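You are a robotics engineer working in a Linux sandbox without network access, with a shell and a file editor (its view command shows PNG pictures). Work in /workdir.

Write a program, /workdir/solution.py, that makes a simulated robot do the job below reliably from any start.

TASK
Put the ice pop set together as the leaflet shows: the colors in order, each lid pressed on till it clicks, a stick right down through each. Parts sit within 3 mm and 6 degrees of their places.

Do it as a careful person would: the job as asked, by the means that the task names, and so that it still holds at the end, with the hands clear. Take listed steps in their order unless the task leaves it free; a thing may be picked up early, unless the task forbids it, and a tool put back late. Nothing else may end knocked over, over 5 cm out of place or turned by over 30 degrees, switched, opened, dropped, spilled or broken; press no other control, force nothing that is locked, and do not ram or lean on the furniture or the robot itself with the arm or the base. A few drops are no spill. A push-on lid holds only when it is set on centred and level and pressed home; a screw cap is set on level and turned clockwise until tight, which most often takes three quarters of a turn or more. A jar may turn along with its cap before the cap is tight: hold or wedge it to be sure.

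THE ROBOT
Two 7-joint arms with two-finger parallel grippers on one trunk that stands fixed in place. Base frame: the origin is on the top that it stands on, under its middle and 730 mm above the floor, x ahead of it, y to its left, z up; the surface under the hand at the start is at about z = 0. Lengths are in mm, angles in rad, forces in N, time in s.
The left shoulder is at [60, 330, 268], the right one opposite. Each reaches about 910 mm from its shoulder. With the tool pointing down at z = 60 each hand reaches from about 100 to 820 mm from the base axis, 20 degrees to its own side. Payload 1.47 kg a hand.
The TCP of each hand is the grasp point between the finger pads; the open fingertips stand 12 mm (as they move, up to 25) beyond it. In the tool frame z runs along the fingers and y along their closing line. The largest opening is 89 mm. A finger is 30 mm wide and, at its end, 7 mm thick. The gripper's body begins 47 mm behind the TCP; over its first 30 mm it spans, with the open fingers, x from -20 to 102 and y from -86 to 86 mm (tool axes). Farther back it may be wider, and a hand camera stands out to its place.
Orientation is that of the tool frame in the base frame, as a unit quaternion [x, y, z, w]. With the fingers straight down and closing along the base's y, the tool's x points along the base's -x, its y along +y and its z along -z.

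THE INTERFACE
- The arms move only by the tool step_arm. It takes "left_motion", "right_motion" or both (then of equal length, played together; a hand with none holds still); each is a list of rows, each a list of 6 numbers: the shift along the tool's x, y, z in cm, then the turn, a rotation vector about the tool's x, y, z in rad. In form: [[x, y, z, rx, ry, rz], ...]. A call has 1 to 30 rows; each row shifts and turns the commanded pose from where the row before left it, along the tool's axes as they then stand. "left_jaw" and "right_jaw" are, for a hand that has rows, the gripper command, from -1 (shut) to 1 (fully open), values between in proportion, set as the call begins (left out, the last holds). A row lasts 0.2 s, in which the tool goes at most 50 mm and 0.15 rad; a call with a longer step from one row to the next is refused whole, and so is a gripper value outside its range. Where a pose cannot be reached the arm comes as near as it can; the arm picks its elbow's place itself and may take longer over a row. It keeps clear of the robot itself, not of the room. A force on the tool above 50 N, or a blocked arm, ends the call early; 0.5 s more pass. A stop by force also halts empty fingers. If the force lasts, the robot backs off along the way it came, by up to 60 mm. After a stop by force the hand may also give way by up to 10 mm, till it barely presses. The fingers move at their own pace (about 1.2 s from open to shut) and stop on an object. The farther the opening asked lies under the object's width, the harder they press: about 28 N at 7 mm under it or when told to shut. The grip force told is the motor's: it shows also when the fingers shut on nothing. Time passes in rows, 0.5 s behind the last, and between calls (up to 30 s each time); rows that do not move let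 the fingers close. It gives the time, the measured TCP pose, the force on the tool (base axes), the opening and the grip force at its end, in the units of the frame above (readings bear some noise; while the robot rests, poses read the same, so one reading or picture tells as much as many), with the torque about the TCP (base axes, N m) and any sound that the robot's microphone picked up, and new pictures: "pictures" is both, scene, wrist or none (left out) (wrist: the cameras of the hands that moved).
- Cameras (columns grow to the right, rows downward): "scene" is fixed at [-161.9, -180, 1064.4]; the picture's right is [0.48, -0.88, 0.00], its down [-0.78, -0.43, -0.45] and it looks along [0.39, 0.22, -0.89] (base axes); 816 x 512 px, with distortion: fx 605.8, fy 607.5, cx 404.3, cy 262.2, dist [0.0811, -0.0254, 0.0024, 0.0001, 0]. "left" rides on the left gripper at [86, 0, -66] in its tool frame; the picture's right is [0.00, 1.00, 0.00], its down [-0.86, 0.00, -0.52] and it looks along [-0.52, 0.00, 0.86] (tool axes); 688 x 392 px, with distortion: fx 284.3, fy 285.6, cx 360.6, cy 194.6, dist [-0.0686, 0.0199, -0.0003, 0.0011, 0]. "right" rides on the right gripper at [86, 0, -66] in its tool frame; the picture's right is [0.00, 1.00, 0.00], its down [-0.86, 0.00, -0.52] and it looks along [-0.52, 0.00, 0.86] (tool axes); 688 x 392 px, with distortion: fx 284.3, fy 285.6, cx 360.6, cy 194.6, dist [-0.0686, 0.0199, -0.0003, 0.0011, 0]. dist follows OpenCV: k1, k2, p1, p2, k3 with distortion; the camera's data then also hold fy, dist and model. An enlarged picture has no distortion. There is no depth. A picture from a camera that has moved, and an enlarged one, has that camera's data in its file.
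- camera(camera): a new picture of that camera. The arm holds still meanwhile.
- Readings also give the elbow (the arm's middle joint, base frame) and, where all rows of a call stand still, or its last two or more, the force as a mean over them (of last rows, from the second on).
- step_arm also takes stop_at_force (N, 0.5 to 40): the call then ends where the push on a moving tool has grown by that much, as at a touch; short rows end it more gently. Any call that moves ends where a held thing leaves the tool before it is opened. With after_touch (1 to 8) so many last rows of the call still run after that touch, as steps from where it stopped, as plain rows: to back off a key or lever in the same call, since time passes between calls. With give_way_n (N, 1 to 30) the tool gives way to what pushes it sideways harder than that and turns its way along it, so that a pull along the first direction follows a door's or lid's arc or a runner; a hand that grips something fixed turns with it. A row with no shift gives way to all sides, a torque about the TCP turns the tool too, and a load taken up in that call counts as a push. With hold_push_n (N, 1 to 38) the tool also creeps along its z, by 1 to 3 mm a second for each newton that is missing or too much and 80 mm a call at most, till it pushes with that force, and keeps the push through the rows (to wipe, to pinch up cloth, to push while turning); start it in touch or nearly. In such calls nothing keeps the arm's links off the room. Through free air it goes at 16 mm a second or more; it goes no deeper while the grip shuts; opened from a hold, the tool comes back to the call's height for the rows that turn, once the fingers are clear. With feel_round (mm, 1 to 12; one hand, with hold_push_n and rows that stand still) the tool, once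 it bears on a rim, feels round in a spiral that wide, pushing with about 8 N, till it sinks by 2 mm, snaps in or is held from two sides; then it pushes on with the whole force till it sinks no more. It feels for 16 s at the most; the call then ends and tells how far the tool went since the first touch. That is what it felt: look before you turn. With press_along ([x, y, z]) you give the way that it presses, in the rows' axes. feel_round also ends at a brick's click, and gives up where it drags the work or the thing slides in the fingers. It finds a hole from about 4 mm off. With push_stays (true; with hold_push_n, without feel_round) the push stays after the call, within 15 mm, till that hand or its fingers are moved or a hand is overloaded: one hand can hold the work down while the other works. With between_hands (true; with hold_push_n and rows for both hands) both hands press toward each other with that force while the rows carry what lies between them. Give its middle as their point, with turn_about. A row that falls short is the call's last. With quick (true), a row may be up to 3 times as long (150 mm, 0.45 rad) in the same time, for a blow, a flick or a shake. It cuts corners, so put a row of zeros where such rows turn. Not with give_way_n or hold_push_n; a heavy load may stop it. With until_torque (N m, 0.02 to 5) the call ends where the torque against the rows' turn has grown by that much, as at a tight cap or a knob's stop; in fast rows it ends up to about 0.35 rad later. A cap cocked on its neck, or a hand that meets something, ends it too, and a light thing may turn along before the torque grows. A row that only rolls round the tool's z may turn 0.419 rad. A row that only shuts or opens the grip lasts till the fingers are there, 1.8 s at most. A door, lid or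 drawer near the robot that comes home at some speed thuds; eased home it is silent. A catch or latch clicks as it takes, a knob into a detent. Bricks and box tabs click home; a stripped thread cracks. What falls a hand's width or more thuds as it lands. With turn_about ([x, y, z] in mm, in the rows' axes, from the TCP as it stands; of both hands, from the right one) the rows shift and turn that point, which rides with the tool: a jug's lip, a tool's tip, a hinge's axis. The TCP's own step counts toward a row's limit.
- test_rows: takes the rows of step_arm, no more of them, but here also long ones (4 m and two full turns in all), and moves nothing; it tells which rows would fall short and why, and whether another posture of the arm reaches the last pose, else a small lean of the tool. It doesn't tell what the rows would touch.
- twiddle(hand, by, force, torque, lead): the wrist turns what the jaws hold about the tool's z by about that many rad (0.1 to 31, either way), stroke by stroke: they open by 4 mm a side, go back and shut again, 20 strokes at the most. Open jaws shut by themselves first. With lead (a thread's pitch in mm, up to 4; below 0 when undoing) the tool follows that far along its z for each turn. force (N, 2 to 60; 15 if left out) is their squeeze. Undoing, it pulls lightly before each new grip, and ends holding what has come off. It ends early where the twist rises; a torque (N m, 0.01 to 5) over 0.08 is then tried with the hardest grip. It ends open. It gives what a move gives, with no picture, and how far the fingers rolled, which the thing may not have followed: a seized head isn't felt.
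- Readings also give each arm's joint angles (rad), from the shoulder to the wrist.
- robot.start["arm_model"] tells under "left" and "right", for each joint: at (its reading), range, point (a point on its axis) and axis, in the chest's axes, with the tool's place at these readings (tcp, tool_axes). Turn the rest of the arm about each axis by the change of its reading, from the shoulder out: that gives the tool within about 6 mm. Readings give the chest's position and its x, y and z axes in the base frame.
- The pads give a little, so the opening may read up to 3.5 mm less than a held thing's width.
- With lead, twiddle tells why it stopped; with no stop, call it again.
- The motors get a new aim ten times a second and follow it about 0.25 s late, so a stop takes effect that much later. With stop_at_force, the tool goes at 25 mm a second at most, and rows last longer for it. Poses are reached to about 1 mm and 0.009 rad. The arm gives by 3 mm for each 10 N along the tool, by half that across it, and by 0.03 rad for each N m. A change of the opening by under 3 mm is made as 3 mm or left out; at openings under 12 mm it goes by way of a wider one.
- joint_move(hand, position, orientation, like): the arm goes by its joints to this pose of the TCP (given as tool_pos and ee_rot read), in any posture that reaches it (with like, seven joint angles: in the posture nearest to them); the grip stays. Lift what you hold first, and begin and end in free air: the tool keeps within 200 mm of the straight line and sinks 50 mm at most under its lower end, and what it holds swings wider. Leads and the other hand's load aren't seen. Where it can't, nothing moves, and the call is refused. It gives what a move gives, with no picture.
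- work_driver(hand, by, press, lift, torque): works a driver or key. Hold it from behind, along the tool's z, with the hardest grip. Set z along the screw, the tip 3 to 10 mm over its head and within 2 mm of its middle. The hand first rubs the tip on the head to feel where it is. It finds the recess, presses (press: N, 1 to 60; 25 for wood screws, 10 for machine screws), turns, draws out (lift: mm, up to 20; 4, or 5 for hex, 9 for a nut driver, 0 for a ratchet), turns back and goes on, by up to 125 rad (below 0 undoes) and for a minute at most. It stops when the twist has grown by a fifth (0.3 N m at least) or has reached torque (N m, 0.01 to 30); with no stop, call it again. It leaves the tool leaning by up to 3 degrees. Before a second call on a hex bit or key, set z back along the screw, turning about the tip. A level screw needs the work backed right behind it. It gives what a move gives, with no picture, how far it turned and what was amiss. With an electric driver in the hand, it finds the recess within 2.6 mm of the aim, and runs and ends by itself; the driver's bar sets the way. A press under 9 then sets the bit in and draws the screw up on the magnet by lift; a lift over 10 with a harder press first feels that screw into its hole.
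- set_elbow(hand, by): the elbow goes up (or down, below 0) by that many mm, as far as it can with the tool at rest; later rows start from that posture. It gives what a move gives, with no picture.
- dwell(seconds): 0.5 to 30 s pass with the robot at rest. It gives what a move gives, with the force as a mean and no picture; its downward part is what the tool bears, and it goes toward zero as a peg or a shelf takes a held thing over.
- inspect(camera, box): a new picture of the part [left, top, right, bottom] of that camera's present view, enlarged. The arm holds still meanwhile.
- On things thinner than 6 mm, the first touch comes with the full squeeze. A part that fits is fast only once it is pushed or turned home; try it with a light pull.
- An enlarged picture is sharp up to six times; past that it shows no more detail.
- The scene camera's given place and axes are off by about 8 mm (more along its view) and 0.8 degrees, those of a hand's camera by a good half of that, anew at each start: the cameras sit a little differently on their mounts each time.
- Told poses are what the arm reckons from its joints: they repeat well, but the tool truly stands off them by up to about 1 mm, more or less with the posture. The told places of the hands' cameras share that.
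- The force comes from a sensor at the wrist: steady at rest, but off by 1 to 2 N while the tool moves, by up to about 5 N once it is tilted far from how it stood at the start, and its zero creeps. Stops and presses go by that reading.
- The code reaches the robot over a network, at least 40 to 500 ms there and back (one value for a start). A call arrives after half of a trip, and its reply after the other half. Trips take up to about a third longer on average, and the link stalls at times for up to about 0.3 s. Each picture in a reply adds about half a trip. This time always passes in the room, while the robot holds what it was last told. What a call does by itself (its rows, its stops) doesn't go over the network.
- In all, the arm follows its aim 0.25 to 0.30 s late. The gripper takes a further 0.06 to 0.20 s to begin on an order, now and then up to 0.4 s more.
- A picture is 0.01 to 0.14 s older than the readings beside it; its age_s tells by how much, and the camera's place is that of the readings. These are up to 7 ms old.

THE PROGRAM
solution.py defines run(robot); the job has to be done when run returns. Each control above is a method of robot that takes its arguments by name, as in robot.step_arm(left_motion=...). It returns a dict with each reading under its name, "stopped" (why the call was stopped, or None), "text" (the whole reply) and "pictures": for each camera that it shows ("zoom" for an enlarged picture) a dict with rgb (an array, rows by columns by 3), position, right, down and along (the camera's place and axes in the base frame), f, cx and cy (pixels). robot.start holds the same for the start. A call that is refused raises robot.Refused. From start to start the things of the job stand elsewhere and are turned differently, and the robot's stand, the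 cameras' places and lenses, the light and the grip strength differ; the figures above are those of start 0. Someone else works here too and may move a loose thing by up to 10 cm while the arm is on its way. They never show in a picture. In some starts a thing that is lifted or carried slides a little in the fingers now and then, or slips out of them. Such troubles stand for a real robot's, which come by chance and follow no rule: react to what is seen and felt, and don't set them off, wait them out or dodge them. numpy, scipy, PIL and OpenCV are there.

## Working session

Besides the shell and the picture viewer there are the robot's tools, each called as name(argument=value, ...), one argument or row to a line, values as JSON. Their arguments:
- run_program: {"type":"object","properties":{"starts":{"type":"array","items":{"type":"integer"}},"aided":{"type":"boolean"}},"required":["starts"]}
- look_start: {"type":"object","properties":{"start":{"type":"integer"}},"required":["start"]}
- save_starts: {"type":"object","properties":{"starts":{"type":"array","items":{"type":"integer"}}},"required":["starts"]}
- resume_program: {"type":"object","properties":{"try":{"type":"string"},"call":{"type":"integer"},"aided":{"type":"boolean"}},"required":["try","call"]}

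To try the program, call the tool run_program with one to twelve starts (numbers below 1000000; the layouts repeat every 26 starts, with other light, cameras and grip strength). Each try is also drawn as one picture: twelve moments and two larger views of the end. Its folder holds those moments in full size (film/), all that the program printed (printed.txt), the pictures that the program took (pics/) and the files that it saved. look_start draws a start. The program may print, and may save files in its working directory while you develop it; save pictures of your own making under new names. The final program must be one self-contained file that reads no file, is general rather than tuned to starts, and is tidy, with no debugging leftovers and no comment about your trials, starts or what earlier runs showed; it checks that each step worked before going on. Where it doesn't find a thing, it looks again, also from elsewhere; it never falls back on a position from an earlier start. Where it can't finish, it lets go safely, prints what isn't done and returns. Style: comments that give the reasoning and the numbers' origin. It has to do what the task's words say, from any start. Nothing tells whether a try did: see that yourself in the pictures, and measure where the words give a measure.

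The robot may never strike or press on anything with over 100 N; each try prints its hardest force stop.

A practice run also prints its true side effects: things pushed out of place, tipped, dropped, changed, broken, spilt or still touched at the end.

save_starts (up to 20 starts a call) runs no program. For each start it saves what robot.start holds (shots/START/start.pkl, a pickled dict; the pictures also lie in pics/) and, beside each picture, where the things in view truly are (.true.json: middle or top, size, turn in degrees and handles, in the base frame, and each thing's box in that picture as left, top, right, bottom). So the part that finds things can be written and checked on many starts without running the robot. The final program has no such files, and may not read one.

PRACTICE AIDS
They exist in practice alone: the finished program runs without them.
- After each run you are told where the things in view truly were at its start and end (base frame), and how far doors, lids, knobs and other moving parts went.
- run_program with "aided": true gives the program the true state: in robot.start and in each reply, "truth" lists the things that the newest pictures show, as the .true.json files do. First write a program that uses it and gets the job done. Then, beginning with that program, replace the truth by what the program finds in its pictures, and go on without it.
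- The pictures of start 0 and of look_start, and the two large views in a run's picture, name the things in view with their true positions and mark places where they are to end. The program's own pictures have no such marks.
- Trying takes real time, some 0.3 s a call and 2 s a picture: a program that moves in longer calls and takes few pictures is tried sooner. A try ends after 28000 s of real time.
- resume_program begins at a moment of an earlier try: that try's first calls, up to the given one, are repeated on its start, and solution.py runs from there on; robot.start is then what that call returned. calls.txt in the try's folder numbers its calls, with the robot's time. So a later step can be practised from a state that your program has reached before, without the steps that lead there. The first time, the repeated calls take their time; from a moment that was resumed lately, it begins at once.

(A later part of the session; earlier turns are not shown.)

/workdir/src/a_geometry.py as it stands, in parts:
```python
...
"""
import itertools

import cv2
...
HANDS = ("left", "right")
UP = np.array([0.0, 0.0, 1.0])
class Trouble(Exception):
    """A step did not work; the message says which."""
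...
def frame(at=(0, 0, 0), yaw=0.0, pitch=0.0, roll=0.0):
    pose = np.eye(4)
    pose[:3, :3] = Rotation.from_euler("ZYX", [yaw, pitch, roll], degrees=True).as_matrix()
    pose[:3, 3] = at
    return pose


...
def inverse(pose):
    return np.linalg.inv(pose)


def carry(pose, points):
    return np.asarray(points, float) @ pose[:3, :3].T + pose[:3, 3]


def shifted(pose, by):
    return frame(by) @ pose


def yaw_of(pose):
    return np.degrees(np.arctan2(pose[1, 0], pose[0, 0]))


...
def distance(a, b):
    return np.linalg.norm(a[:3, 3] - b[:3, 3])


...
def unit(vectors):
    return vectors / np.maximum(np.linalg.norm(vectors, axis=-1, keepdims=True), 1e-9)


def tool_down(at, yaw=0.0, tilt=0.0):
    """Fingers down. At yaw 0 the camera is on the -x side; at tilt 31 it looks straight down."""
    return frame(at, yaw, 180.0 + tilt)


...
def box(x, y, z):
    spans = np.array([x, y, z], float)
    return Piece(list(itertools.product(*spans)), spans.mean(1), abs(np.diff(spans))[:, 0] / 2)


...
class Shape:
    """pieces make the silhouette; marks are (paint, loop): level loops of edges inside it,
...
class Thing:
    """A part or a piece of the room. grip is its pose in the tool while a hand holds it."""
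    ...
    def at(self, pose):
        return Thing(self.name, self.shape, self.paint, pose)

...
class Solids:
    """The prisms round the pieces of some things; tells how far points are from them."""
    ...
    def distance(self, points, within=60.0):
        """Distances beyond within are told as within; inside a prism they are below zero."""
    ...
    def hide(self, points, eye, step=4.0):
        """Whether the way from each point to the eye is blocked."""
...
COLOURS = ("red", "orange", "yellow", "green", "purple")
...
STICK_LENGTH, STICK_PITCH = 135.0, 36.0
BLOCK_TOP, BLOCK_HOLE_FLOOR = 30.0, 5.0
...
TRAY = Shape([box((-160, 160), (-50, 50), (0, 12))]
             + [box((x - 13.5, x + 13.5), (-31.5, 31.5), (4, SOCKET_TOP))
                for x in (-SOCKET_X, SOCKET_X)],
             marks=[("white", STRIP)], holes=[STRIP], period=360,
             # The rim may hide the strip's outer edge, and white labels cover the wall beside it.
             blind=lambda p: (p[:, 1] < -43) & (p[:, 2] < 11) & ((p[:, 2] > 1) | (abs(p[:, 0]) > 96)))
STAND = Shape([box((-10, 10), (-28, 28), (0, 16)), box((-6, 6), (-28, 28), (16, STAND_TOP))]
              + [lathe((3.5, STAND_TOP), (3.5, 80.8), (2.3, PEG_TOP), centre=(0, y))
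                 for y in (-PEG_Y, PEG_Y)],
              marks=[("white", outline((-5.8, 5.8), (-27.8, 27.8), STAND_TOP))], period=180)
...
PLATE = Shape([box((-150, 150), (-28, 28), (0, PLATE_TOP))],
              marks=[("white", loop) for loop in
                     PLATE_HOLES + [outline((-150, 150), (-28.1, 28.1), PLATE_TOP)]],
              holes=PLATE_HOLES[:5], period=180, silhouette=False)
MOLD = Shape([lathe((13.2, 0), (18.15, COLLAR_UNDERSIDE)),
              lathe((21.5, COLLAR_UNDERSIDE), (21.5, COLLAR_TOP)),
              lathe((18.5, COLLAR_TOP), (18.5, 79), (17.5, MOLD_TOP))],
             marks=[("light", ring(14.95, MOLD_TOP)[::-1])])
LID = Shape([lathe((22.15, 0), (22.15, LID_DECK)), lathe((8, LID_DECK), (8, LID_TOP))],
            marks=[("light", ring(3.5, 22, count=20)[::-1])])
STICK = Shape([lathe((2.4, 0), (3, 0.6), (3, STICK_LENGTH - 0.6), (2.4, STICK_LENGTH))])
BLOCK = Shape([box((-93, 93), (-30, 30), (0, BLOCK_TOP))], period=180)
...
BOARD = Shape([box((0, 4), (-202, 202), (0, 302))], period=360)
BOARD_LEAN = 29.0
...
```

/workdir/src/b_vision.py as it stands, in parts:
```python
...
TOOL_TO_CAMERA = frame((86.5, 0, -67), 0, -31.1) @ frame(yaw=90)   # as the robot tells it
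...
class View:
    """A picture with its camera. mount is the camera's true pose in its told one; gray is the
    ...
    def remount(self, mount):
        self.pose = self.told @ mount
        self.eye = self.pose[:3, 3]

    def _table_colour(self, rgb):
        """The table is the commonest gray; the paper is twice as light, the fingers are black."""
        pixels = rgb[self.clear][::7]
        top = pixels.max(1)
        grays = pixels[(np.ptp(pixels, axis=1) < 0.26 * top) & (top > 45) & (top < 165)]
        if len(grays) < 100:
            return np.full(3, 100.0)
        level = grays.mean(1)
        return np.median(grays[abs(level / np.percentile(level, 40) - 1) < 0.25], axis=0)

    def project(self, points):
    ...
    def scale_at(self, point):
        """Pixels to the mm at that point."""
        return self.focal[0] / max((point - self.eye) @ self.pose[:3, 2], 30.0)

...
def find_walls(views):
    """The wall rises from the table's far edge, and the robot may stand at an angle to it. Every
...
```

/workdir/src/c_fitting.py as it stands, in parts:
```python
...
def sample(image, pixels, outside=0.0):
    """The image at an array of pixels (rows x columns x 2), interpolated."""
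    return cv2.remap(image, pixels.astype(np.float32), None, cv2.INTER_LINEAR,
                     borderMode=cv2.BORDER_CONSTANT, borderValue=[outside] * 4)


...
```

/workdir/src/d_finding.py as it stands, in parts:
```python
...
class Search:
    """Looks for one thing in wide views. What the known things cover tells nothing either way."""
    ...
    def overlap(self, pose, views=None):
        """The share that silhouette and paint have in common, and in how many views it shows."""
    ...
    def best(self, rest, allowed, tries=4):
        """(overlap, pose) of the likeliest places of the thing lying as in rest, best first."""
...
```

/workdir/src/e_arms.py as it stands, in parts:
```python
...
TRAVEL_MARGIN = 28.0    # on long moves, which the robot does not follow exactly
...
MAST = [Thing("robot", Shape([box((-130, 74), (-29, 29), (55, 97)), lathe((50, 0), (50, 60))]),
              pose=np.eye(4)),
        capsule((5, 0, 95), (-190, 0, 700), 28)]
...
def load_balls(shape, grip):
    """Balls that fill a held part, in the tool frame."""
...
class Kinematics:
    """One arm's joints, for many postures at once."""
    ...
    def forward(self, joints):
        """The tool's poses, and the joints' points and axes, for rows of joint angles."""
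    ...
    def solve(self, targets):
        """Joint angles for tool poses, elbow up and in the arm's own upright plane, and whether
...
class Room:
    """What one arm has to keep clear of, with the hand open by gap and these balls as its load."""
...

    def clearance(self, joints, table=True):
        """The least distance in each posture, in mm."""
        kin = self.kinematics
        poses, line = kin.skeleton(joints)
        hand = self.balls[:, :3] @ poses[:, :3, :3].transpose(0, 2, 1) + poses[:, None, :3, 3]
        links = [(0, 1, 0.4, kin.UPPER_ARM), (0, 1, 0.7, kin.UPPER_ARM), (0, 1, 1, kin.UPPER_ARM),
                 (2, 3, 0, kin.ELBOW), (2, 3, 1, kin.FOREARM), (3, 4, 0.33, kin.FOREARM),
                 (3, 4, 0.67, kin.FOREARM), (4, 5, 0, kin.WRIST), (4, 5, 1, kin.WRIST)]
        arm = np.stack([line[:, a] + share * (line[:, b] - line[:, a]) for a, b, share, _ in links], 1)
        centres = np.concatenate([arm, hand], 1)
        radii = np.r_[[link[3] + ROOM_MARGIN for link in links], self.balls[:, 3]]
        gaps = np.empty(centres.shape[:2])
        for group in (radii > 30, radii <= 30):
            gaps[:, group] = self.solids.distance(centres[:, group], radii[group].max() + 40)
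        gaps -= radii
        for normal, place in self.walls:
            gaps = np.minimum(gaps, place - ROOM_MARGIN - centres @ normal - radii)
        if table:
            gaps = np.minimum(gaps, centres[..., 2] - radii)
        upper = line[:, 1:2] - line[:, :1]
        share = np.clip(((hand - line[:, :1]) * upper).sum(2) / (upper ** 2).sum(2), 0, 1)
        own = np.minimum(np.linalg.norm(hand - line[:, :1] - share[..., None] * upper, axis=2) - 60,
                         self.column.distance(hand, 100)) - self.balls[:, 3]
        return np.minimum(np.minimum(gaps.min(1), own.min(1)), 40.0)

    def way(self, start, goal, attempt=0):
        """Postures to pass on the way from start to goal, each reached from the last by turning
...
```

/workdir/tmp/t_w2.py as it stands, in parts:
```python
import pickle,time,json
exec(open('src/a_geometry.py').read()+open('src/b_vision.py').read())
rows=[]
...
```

```bash
cd /workdir && python - <<'E'
s=open('src/e_arms.py').read()
s=s.replace('''    def clearance(self, joints, table=True):
        """The least distance in each posture, in mm."""''','''    def clearance(self, joints, grasping=False):
        """The least distance in each posture. Grasping fingers may come close to the table."""''')
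s=s.replace('''        if table:
            gaps = np.minimum(gaps, centres[..., 2] - radii)
''','''        height = centres[..., 2] - radii
        gaps = np.minimum(gaps, np.where(grasping & (radii < 10) & (height > 0.5), np.inf, height))
''')
open('src/e_arms.py','w').write(s)
s=open('src/b_vision.py').read()
s=s.replace('''    def _table_colour(self, rgb):''','''    def from_tool(self, tool):
        """The same camera with the tool elsewhere, to tell what it would see from there."""
        view = copy.copy(self)
        view.told = tool @ TOOL_TO_CAMERA
        view.remount(np.eye(4))
        return view

    def sees(self, points, obstacles, step):
        pixels = self.project(points)
        seen = sample(self.clear.astype(np.uint8), pixels[None])[0] > 0
        seen[seen] = ~obstacles.hide(points[seen], self.eye, step)
        return seen

    def _table_colour(self, rgb):''')
open('src/b_vision.py','w').write(s)
s=open('src/a_geometry.py').read()
s=s.replace("import itertools\n","import copy\nimport itertools\n")
open('src/a_geometry.py','w').write(s)
E
cat > src/f_robot.py <<'E'


# ---------------------------------------------------------------------------------------------
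# The robot in its room: moving and taking pictures
# ---------------------------------------------------------------------------------------------

WIDEST = 88.8           # the opening at a jaw command of 1
LOOKING_GAP = 10.0      # nearly shut fingers hide the least of the picture


class Arm:
    """One arm, as the latest readings tell it."""

    def __init__(self, hand, start, readings):
        self.hand, self.readings = hand, readings
        self.kinematics = Kinematics(start, hand)
        self.mount = np.eye(4)      # the camera's true pose in its told one
        self.view = None            # its latest wide picture
        self.load = None
        self.parked = False

    @property
    def pose(self):
        pose = frame(self.readings[self.hand + "_tool_pos"])
        pose[:3, :3] = Rotation.from_quat(self.readings[self.hand + "_ee_rot"]).as_matrix()
        return pose

    @property
    def joints(self):
        return np.array(self.readings[self.hand + "_joint angles"], float)

    @property
    def gap(self):
        return self.readings[self.hand + "_finger_gap"]

    @property
    def force(self):
        return np.array(self.readings[self.hand + "_contact_force"], float)


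def rows_through(poses, stride):
    """step_arm's rows along straight lines through the poses, at most stride mm a row."""
    rows = []
    for here, there in zip(poses, poses[1:]):
        change = inverse(here) @ there
        turn = Rotation.from_matrix(change[:3, :3]).as_rotvec()
        count = int(np.ceil(max(distance(here, there) / stride, np.linalg.norm(turn) / 0.1, 1e-6)))
        for k in range(count):
            shift = Rotation.from_rotvec(turn * k / count).inv().apply(change[:3, 3]) / count
            rows.append([*(shift / 10).tolist(), *(turn / count).tolist()])
    return rows


class Workplace:
    """The robot, and what it knows of the things around it."""

    def __init__(self, robot):
        self.robot = robot
        self.readings = dict(robot.start)
        self.arms = [Arm(hand, robot.start, self.readings) for hand in HANDS]
        self.things = []
        self.walls = []
        self.at_rest = True

    def call(self, control, **arguments):
        self.readings.update(getattr(self.robot, control)(**arguments))
        self.at_rest = control == "dwell"
        for arm in self.arms:
            if arm.load:
                arm.load.pose = arm.pose @ arm.load.grip

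    def other(self, arm):
        return self.arms[arm is self.arms[0]]

    def known(self, *but):
        return [thing for thing in self.things if thing.pose is not None and thing not in but]

    def links(self):
        return MAST + [link for arm in self.arms for link in arm.kinematics.links(arm.joints)]

    def room(self, arm, gap, but=(), load=()):
        """The room for a plan; the other arm will make way, all but its column."""
        fixed = MAST + [self.other(arm).kinematics.column]
        return Room(arm.kinematics, self.known(arm.load, *but) + fixed, self.walls, gap, load)

    # Moving ------------------------------------------------------------------------------------

    def glide(self, arm, *poses, stride=35.0, gap=None, pause=0, **options):
        """Short straight moves. They count from the measured pose, so they also take up what the
        arm lags behind its aim."""
        rows = rows_through([arm.pose, *poses], stride) + [[0.0] * 6] * pause
        if gap is not None:
            options[arm.hand + "_jaw"] = float(np.clip(2 * gap / WIDEST - 1, -1, 1))
        arm.parked = False
        for first in range(0, len(rows), 30):
            self.call("step_arm", **{arm.hand + "_motion": rows[first:first + 30]}, **options)
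            if self.readings["stopped"]:
                break
        self.at_rest = pause > 1
        return not self.readings["stopped"]

    def set_jaws(self, arm, gap):
        parked = arm.parked
        self.glide(arm, gap=gap, pause=1)
        arm.parked = parked

    def travel(self, arm, pose):
        """A long move, by the joints, round everything that is known."""
        kin, other = arm.kinematics, self.other(arm)
        (goal,), (reached,) = kin.solve(pose)
        load = load_balls(arm.load.shape, arm.load.grip) if arm.load else ()
        obstacles = self.known(arm.load) + MAST + other.kinematics.links(other.joints)
        room = Room(kin, obstacles, self.walls, arm.gap, load)
        arm.parked = False
        for attempt in range(5 * reached):
            try:
                for joints in room.way(arm.joints, goal, attempt) or ():
                    # joint_move keeps near the straight line, so wide swings go in pieces.
                    start = arm.joints
                    count = 1 + int(abs(joints - start)[:6].max() / 1.1)
                    for like in np.linspace(start, joints, count + 1)[1:]:
                        arrived = np.allclose(like, goal)
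                        self.turn_joints(arm, pose if arrived else kin.forward(like)[0][0], like)
                        if arrived:
                            return
            except self.robot.Refused:
                continue
        raise Trouble(f"the {arm.hand} arm finds no way to {np.round(pose[:3, 3])}")

    def turn_joints(self, arm, pose, like):
        self.call("joint_move", hand=arm.hand, position=pose[:3, 3].tolist(), like=like.tolist(),
                  orientation=Rotation.from_matrix(pose[:3, :3]).as_quat().tolist())
        if self.readings["stopped"]:
            raise Trouble(f"the {arm.hand} arm was stopped: {self.readings['stopped']}")

    def park(self, arm, postures=()):
        """Swings the arm out to its own side, clear of these postures of the other arm."""
        kin, other = arm.kinematics, self.other(arm)

        def spare(joints):
            if not len(postures):
                return 40.0
            return Room(other.kinematics, kin.links(joints), [], WIDEST / 2).clearance(postures, True).min()

        usual = 40.0 if not len(postures) else Room(
            other.kinematics, [kin.column], [], WIDEST / 2).clearance(postures, True).min()
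        if arm.parked and spare(arm.joints) > usual - 5:
            return
        side = np.sign(kin.shoulder[1])
        places = list(itertools.product((80, 100, 120, 140, 160, 60), (300, 370, 440), (360, 460)))
        poses = [tool_down(carry(frame(kin.shoulder * (1, 1, 0), side * bearing), (radius, 0, z)),
                           side * bearing + 180) for bearing, radius, z in places]
        joints, reached = kin.solve(poses)
        free = reached & (self.room(arm, arm.gap).clearance(joints) > TRAVEL_MARGIN)
        costs = {k: abs(places[k][0] - 90) / 20 + places[k][1] / 50 + places[k][2] / 100 - spare(joints[k])
                 for k in np.flatnonzero(free)}
        if not costs:
            raise Trouble(f"there is no place to park the {arm.hand} arm")
        self.travel(arm, poses[min(costs, key=costs.get)])
        arm.parked = True

    def go(self, arm, pose, postures=None):
        """Travels there once the other arm has made way for that, or for these postures."""
        self.park(self.other(arm), arm.kinematics.solve(pose)[0] if postures is None else postures)
        self.travel(arm, pose)

    # Looking -----------------------------------------------------------------------------------

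    def settle(self):
        """A picture is older than its camera's told place, so the arm has to be still."""
        if not self.at_rest:
            self.call("dwell", seconds=0.5)

    def look(self, arm):
        self.settle()
        picture = self.robot.camera(camera=arm.hand)["pictures"][arm.hand]
        arm.view = View(picture, arm.mount, arm.gap, robot=self.links())
        return arm.view

    def zoom(self, arm, points, margin):
        """An enlarged picture of these points and margin mm around them; None if out of view."""
        self.settle()
        wide = arm.view.from_tool(arm.pose)
        wide.remount(arm.mount)
        pixels = wide.project(points)
        border = margin * wide.scale_at(points.mean(0)) + 5
        size = np.array([wide.width, wide.height])
        low, high = np.clip([pixels.min(0) - border, pixels.max(0) + border], 0, size - 1)
        if (high - low < 12).any():
            return None
        # The enlarged picture has the wide one's shape; more than six times shows nothing new.
        half = size * np.clip(((high - low) / size).max(), 1 / 6, 1) / 2
        middle = np.clip((low + high) / 2, half, size - half)
        window = [int(v) for v in (*np.ceil(middle - half), *np.floor(middle + half))]
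        picture = self.robot.inspect(camera=arm.hand, box=window)["pictures"]["zoom"]
        return View(picture, arm.mount, arm.gap, arm.view.gray, self.links())

    def stations(self, arm, poses):
        """Those of the poses that the empty hand can go to with room to spare, and their joints."""
        joints, reached = arm.kinematics.solve(poses)
        reached[reached] = self.room(arm, arm.gap).clearance(joints[reached]) > TRAVEL_MARGIN
        return np.array(poses)[reached], joints[reached]
E
cat > src/g_survey.py <<'E'


# ---------------------------------------------------------------------------------------------
# Finding the set
# ---------------------------------------------------------------------------------------------

UPRIGHT = np.eye(4)
HEADROOM = 330.0        # a hand this high clears the leaflet, the tallest thing on the table


class Survey(Workplace):
    """Knows the parts of the set and finds them on the table."""

    def __init__(self, robot):
        super().__init__(robot)
        self.board = Thing("leaflet", BOARD, "white")
        self.tray = Thing("tray", TRAY, "teal")
        self.block = Thing("stick block", BLOCK, "brown")
        self.plate = Thing("rack plate", PLATE, "white")
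        self.stands = [Thing("stand", STAND, "white") for _ in range(2)]
        self.molds = [Thing(colour + " mold", MOLD, colour) for colour in COLOURS]
        self.lids = [Thing(colour + " lid", LID, colour) for colour in COLOURS]
        self.sticks = [Thing("stick", STICK, "wood") for _ in COLOURS]
        # Large things come first: once found, they no longer confuse the search for the others.
        self.things = [self.board, self.tray, self.block, *self.sticks, self.plate, *self.molds,
                       *self.lids, *self.stands]
        self.cells = np.array(list(itertools.product(range(-240, 900, 60), range(-780, 781, 60), [20])), float)

    def find_everything(self):
        views = []
        for arm in self.arms:
            arm.view = View(self.robot.start["pictures"][arm.hand], arm.mount, arm.gap, robot=self.links())
            views.append(arm.view)
        for arm in self.arms:
            self.glide(arm, shifted(arm.pose, max(HEADROOM + 30 - arm.pose[2, 3], 0) * UP), gap=LOOKING_GAP,
                       pause=5)
            views.append(self.look(arm))
        self.walls = find_walls(views)
        # Until the leaflet is found, it might be anywhere.
        unknown = Thing("unknown", Shape([box((-2000, 2000), (-2000, 2000), (0, HEADROOM - 50))]), pose=UPRIGHT)
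        self.things.append(unknown)
        interest = np.ones(len(self.cells))
        for arm in self.arms:
            for _ in range(4):
                views.append(self.look_further(interest, [arm]))
        self.walls = find_walls(views) or self.walls
        self.things.remove(unknown)
        self.identify(views[2:], self.things)
        if self.board.pose is None:
            self.things.append(unknown)
        self.search(views[2:], interest)
        if unknown in self.things:
            self.things.remove(unknown)

    def look_further(self, interest, arms):
        """Takes the picture from above that shows the most of the table's cells of interest,
        and lowers the interest in what it has shown."""
        shoulders = np.array([arm.kinematics.shoulder for arm in self.arms])
        wanted = np.linalg.norm(self.cells[:, None, :2] - shoulders[:, :2], axis=2).min(1) < 780
        for normal, place in self.walls:
            wanted &= self.cells @ normal < place
        fixed = Solids(MAST + [arm.kinematics.column for arm in self.arms]
                       + [self.board] * (self.board.pose is not None))
        options = []
        for arm in arms:
            shoulder = arm.kinematics.shoulder * (1, 1, 0)
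            poses = [tool_down(carry(frame(shoulder, bearing), (radius, 0, HEADROOM + 45)), bearing + turn, 31)
                     for bearing in range(-150, 151, 15) for radius in (260, 400, 540) for turn in (90, 180, 270)]
            for pose, joints in zip(*self.stations(arm, poses)):
                view = arm.view.from_tool(pose)
                steepness = -unit(self.cells - view.eye)[:, 2]
                shown = steepness ** 4 * wanted * (interest > 0.01)
                shown[shown > 0.1] *= view.sees(self.cells[shown > 0.1], fixed, 50)
                shown[shown <= 0.1] = 0
                effort = 1 + 0.03 * abs(joints - arm.joints).sum()
                options.append((shown @ interest / effort, arm, pose, shown))
        for _, arm, pose, shown in sorted(options, key=lambda option: -option[0])[:4]:
            try:
                self.go(arm, pose)
            except Trouble:
                continue
            interest *= 1 - 0.8 * shown
            if not arm.load and arm.gap > LOOKING_GAP + 5:
                self.set_jaws(arm, LOOKING_GAP)
            return self.look(arm)
        raise Trouble("there is no place to look from")

    def search(self, views, interest, pictures=8):
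        """Takes more pictures until every thing is found."""
        for _ in range(pictures):
            missing = [thing for thing in self.things if thing.pose is None]
            if not missing:
                return
            views.append(self.look_further(interest, [arm for arm in self.arms if not arm.load]))
            self.identify(views, missing)

    def on_table(self, pose):
        return all(pose[:3, 3] @ normal < place for normal, place in self.walls)

    def identify(self, views, things):
        """Gives those of the things a pose that the views show well enough."""
        for thing in things:
            if thing.shape is STICK:
                continue
            rest = frame(pitch=BOARD_LEAN) if thing is self.board else UPRIGHT
            search = Search(views, thing, self.known(thing))
            others = Solids(self.known(thing))
            for score, pose in search.best(rest, self.on_table)[:2]:
                pose, share = fit(views, thing.at(pose), others, (4, 4, 0, 0, 0, 3 * bool(thing.shape.period)),
                                  frame(pose[:3, 3], yaw_of(pose)))
                note("identify", thing.name, round(score, 2), round(float(share), 2), search.overlap(pose), pose)
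                if score > 0.45 and share > 0.3:
                    thing.pose = pose
                    break
            if thing is self.block and thing.pose is not None:
                for k, stick in enumerate(self.sticks):
                    stick.pose = thing.pose @ frame((STICK_PITCH * (k - 2), 0, BLOCK_HOLE_FLOOR))

    def calibrate(self, arm):
        """Finds where the camera truly sits, from pictures of one part from unlike sides. The
        plate's long crisp edges serve best; the tray does where the plate is hard to get at."""
        for thing in (self.plate, self.tray, self.plate, self.tray):
            poses = []
            for yaw, tilt, reach in itertools.product(range(0, 360, 20), (0, 25), (200, 260, 340)):
                camera = tool_down((0, 0, 0), yaw, tilt) @ TOOL_TO_CAMERA
                # The fingers are below the picture's middle, so the part goes above it.
                poses.append(tool_down(thing.middle - carry(camera, (0, -0.2 * reach, reach)), yaw, tilt))
            poses, joints = self.stations(arm, poses)
            others = Solids(self.known(thing) + MAST + [each.kinematics.column for each in self.arms])
            points = carry(thing.pose, [(x, y, thing.shape.high[2]) for x in range(-140, 141, 35) for y in (-20, 20)])
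            merit = np.array([arm.view.from_tool(pose).sees(points, others, 8).mean() for pose in poses])
            merit = (merit > 0.6) * (merit - poses[:, 2, 3] / 1000)
            turns = Rotation.from_matrix(poses[:, :3, :3]) if len(poses) else []
            chosen, unlike = [], np.ones(len(poses))
            while len(chosen) < 4 and (merit * unlike > 0.1).any():
                chosen.append((merit * unlike).argmax())
                unlike = np.minimum(unlike, (turns * turns[int(chosen[-1])].inv()).magnitude() / np.pi)
            views = []
            for k in sorted(chosen, key=lambda k: joints[k, 6]) if len(chosen) > 2 else ():
                try:
                    self.go(arm, poses[k])
                except Trouble:
                    continue
                views.append(self.zoom(arm, carry(thing.pose, thing.shape.corners), 15))
            if len(views) > 2:
                pose, share, mount = fit(views, thing, others, (10, 10, 0.7, 0.1, 0.1, 2), mount=arm.mount)
                note("calibrate", arm.hand, thing.name, len(views), round(float(share), 2), pose, mount)
                if share > 0.6:
                    arm.mount, thing.pose = mount, pose
                    return
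        raise Trouble(f"the {arm.hand} camera could not be calibrated")
E
cat > src/z_dev.py <<'E'


# DEV
import pickle, time
def note(*args):
    out=[]
    for a in args:
        if isinstance(a,np.ndarray) and a.shape==(4,4):
            out.append(str(np.round(np.r_[a[:3,3],Rotation.from_matrix(a[:3,:3]).as_euler('ZYX',degrees=True)],1).tolist()))
        elif isinstance(a,(np.ndarray,tuple)): out.append(str(np.round(np.array(a,float),2).tolist()))
        elif isinstance(a,(float,np.floating)): out.append('%.2f'%a)
        else: out.append(str(a))
    print(*out)
class Spy:
    def __init__(s,robot):
        s.r=robot; s.start=robot.start; s.Refused=robot.Refused; s.n=0
    def __getattr__(s,name):
        def f(**k):
            try: r=getattr(s.r,name)(**k)
            except s.r.Refused as e:
                s.n+=1; print('   #%d REFUSED'%s.n,name,{a:np.round(b,2).tolist() if isinstance(b,list) else b for a,b in k.items() if 'motion' not in a},e); raise
            s.n+=1
            extra=[l for l in r['text'].split('\n') if l and not l.startswith(('left_','right_','chest','time_s','truth'))]
            h=k.get('hand') or k.get('camera') or ('left' if 'left_motion' in k else 'right')
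            if name in('step_arm','joint_move'):
                print('   #%d t=%.1f %s %s'%(s.n,r['time_s'],name[:5],h[0]),r[h+'_tool_pos'],'F',r[h+'_contact_force'],'gap',r[h+'_finger_gap'],'q',np.round(r[h+'_joint angles'],2).tolist(),{a:b for a,b in k.items() if a not in('hand','position','orientation','like') and 'motion' not in a} or '',r['stopped'] or '',extra or '')
            elif name in('camera','inspect'): print('   #%d'%s.n,name,h,k.get('box',''))
            return r
        return f
E
cat > tmp/main_survey.py <<'E'
def run(robot):
    w=Survey(Spy(robot)); t=time.process_time()
    keep=[]
    look=w.look
    def look2(arm):
        v=look(arm); keep.append((w.robot.n,arm.hand,dict((k,x) for k,x in w.readings.items() if k not in('pictures',)))); return v
    w.look=look2
    try:
        w.find_everything()
        print('walls',w.walls,'cpu',time.process_time()-t)
        for th in w.things: note(th.name,th.pose)
        for arm in w.arms[::-1]: w.calibrate(arm)
        for arm in w.arms: w.park(arm)
    finally:
        pickle.dump(dict(keep=keep,start={k:v for k,v in robot.start.items() if k!='pictures'},walls=w.walls,things=[(th.name,th.pose) for th in w.things],mounts=[a.mount for a in w.arms]),open('survey.pkl','wb'))
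    print('cpu',time.process_time()-t)
E
cat > build.sh <<'E'
#!/bin/bash
cd /workdir; cat src/[a-y]_*.py src/z_dev.py $1 > solution.py; python -m pyflakes solution.py 2>/dev/null; python -c "import ast;ast.parse(open('solution.py').read())"; wc -l solution.py
E
chmod +x build.sh; ./build.sh tmp/main_survey.py; cat runs/010_start6/calls.txt | head -20
```

```text
1312 solution.py
1 1.6 s step_arm
2 5.3 s joint_move
3 5.4 s camera
4 7.2 s joint_move
5 7.3 s camera
6 9.2 s joint_move
7 9.3 s camera
8 11.0 s joint_move
9 11.1 s camera
10 12.8 s joint_move
11 12.8 s camera
12 14.6 s joint_move
13 14.7 s camera
14 16.6 s joint_move
15 16.7 s camera
16 20.2 s joint_move
17 20.3 s camera
18 25.6 s joint_move
19 27.1 s joint_move
20 27.3 s camera
```

run_program(
  starts=[0,6],
)

```text
start 0: the program crashed; ended at 5 s after 4 calls; force stops 0; side effects: none; picture: runs/011_start0/film.png
truly, at the start (base frame, mm): drip tray middle [260.0, 24.0, 9.0], turned -84.0 degrees; end stand middle [331.0, 374.0, 41.0], turned 134.0 degrees; end stand middle [364.0, 298.0, 41.0], turned 67.0 degrees; rack plate middle [405.0, 1.0, 5.0], turned -95.0 degrees; red pop mold middle [450.0, 248.0, 40.0], turned 85.0 degrees; wooden stick middle [396.0, -209.0, 73.0], turned -77.0 degrees; orange pop mold middle [113.0, -6.0, 40.0], turned -36.0 degrees; wooden stick middle [404.0, -245.0, 73.0], turned -77.0 degrees; yellow pop mold middle [72.0, 193.0, 40.0], turned 96.0 degrees; wooden stick middle [412.0, -280.0, 73.0], turned -77.0 degrees; green pop mold middle [230.0, 307.0, 40.0], turned 94.0 degrees; wooden stick middle [420.0, -315.0, 73.0], turned -77.0 degrees; purple pop mold middle [79.0, 75.0, 40.0], turned -40.0 degrees; wooden stick middle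 [428.0, -350.0, 73.0], turned -77.0 degrees; red mold lid middle [262.0, -292.0, 12.0], turned -73.0 degrees; yellow mold lid middle [75.0, -197.0, 12.0], turned -99.0 degrees
truly, at the end (base frame, mm): drip tray middle [260.0, 24.0, 9.0], turned -84.0 degrees; end stand middle [331.0, 374.0, 41.0], turned 134.0 degrees; end stand middle [364.0, 298.0, 41.0], turned 67.0 degrees; rack plate middle [405.0, 1.0, 5.0], turned -95.0 degrees; red pop mold middle [450.0, 248.0, 40.0], turned 85.0 degrees; wooden stick middle [396.0, -209.0, 73.0], turned -77.0 degrees; orange pop mold middle [113.0, -6.0, 40.0], turned -36.0 degrees; wooden stick middle [404.0, -245.0, 73.0], turned -77.0 degrees; yellow pop mold middle [72.0, 193.0, 40.0], turned 96.0 degrees; wooden stick middle [412.0, -280.0, 73.0], turned -77.0 degrees; green pop mold middle [230.0, 307.0, 40.0], turned 94.0 degrees; wooden stick middle [420.0, -315.0, 73.0], turned -77.0 degrees; purple pop mold middle [79.0, 75.0, 40.0], turned -40.0 degrees; wooden stick middle [428.0, -350.0, 73.0], turned -77.0 degrees; red mold lid middle [262.0, -292.0, 12.0], turned -73.0 degrees; yellow mold lid middle [75.0, -197.0, 12.0], turned -99.0 degrees
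   #1 t=2.5 step_ l [441.5, 340.7, 360.1] F [-0.1, 0.2, 0.0] gap 9.2 q [-1.07, -0.51, 0.78, 1.97, 0.35, 1.55, 2.78] {'left_jaw': -0.7747747747747747}  ["left joints allow a turn about the tool's z of: [6.109, -1.047]"]
   #2 camera left 
   #3 t=4.6 step_ r [488.0, -90.3, 359.8] F [0.1, 0.0, -0.1] gap 10.4 q [0.35, 0.05, 0.17, 1.61, -0.01, 1.49, -2.62] {'right_jaw': -0.7747747747747747}  ["right joints allow a turn about the tool's z of: [5.585, -0.349]"]
   #4 camera right 
Traceback (most recent call last):
  File "solution.py", line 1305, in run
    w.find_everything()
    ~~~~~~~~~~~~~~~~~^^
  File "solution.py", line 1161, in find_everything
    views.append(self.look_further(interest, [arm]))
                 ~~~~~~~~~~~~~~~~~^^^^^^^^^^^^^^^^^
  File "solution.py", line 1202, in look_further
    raise Trouble("there is no place to look from")
<run_path>.Trouble: there is no place to look from

start 6: the program crashed; ended at 4 s after 4 calls; force stops 0; side effects: none; picture: runs/011_start6/film.png
truly, at the start (base frame, mm): drip tray middle [244.0, -138.0, 9.0], turned -50.0 degrees; end stand middle [-118.0, 86.0, 41.0], turned 8.0 degrees; end stand middle [54.0, -137.0, 41.0], turned 163.0 degrees; rack plate middle [358.0, -60.0, 5.0], turned -34.0 degrees; red pop mold middle [212.0, 104.0, 40.0], turned -100.0 degrees; wooden stick middle [506.0, -227.0, 73.0], turned -28.0 degrees; orange pop mold middle [223.0, -337.0, 40.0], turned 158.0 degrees; wooden stick middle [538.0, -245.0, 73.0], turned -28.0 degrees; yellow pop mold middle [89.0, 74.0, 40.0], turned 80.0 degrees; wooden stick middle [570.0, -262.0, 73.0], turned -28.0 degrees; green pop mold middle [128.0, -240.0, 40.0], turned -59.0 degrees; wooden stick middle [601.0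, -279.0, 73.0], turned -28.0 degrees; purple pop mold middle [92.0, 196.0, 40.0], turned 8.0 degrees; wooden stick middle [633.0, -296.0, 73.0], turned -28.0 degrees; red mold lid middle [469.0, -372.0, 12.0], turned -43.0 degrees; orange mold lid middle [317.0, -541.0, 12.0], turned 121.0 degrees
truly, at the end (base frame, mm): drip tray middle [244.0, -138.0, 9.0], turned -50.0 degrees; end stand middle [-118.0, 86.0, 41.0], turned 8.0 degrees; end stand middle [54.0, -137.0, 41.0], turned 163.0 degrees; rack plate middle [358.0, -60.0, 5.0], turned -34.0 degrees; red pop mold middle [212.0, 104.0, 40.0], turned -100.0 degrees; wooden stick middle [506.0, -227.0, 73.0], turned -28.0 degrees; orange pop mold middle [223.0, -337.0, 40.0], turned 158.0 degrees; wooden stick middle [538.0, -245.0, 73.0], turned -28.0 degrees; yellow pop mold middle [89.0, 74.0, 40.0], turned 80.0 degrees; wooden stick middle [570.0, -262.0, 73.0], turned -28.0 degrees; green pop mold middle [128.0, -240.0, 40.0], turned -59.0 degrees; wooden stick middle [601.0, -279.0, 73.0], turned -28.0 degrees; purple pop mold middle [92.0, 196.0, 40.0], turned 8.0 degrees; wooden stick middle [633.0, -296.0, 73.0], turned -28.0 degrees; red mold lid middle [469.0, -372.0, 12.0], turned -43.0 degrees; orange mold lid middle [317.0, -541.0, 12.0], turned 121.0 degrees
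   #1 t=2.3 step_ l [462.4, 23.4, 359.6] F [-0.1, -0.3, -0.3] gap 9.2 q [0.43, 0.11, 0.24, 1.54, -0.03, 1.5, -2.47] {'left_jaw': -0.7747747747747747}  ["left joints allow a turn about the tool's z of: [0.524, -5.411]"]
   #2 camera left 
   #3 t=4.3 step_ r [409.2, -321.3, 360.0] F [0.0, -0.3, -0.1] gap 10.4 q [1.35, -0.83, -0.82, 2.04, -0.57, 1.71, -2.52] {'right_jaw': -0.7747747747747747}  ["right joints allow a turn about the tool's z of: [6.283, -1.222]"]
   #4 camera right 
Traceback (most recent call last):
  File "solution.py", line 1305, in run
    w.find_everything()
    ~~~~~~~~~~~~~~~~~^^
  File "solution.py", line 1161, in find_everything
    views.append(self.look_further(interest, [arm]))
                 ~~~~~~~~~~~~~~~~~^^^^^^^^^^^^^^^^^
  File "solution.py", line 1202, in look_further
    raise Trouble("there is no place to look from")
<run_path>.Trouble: there is no place to look from
```

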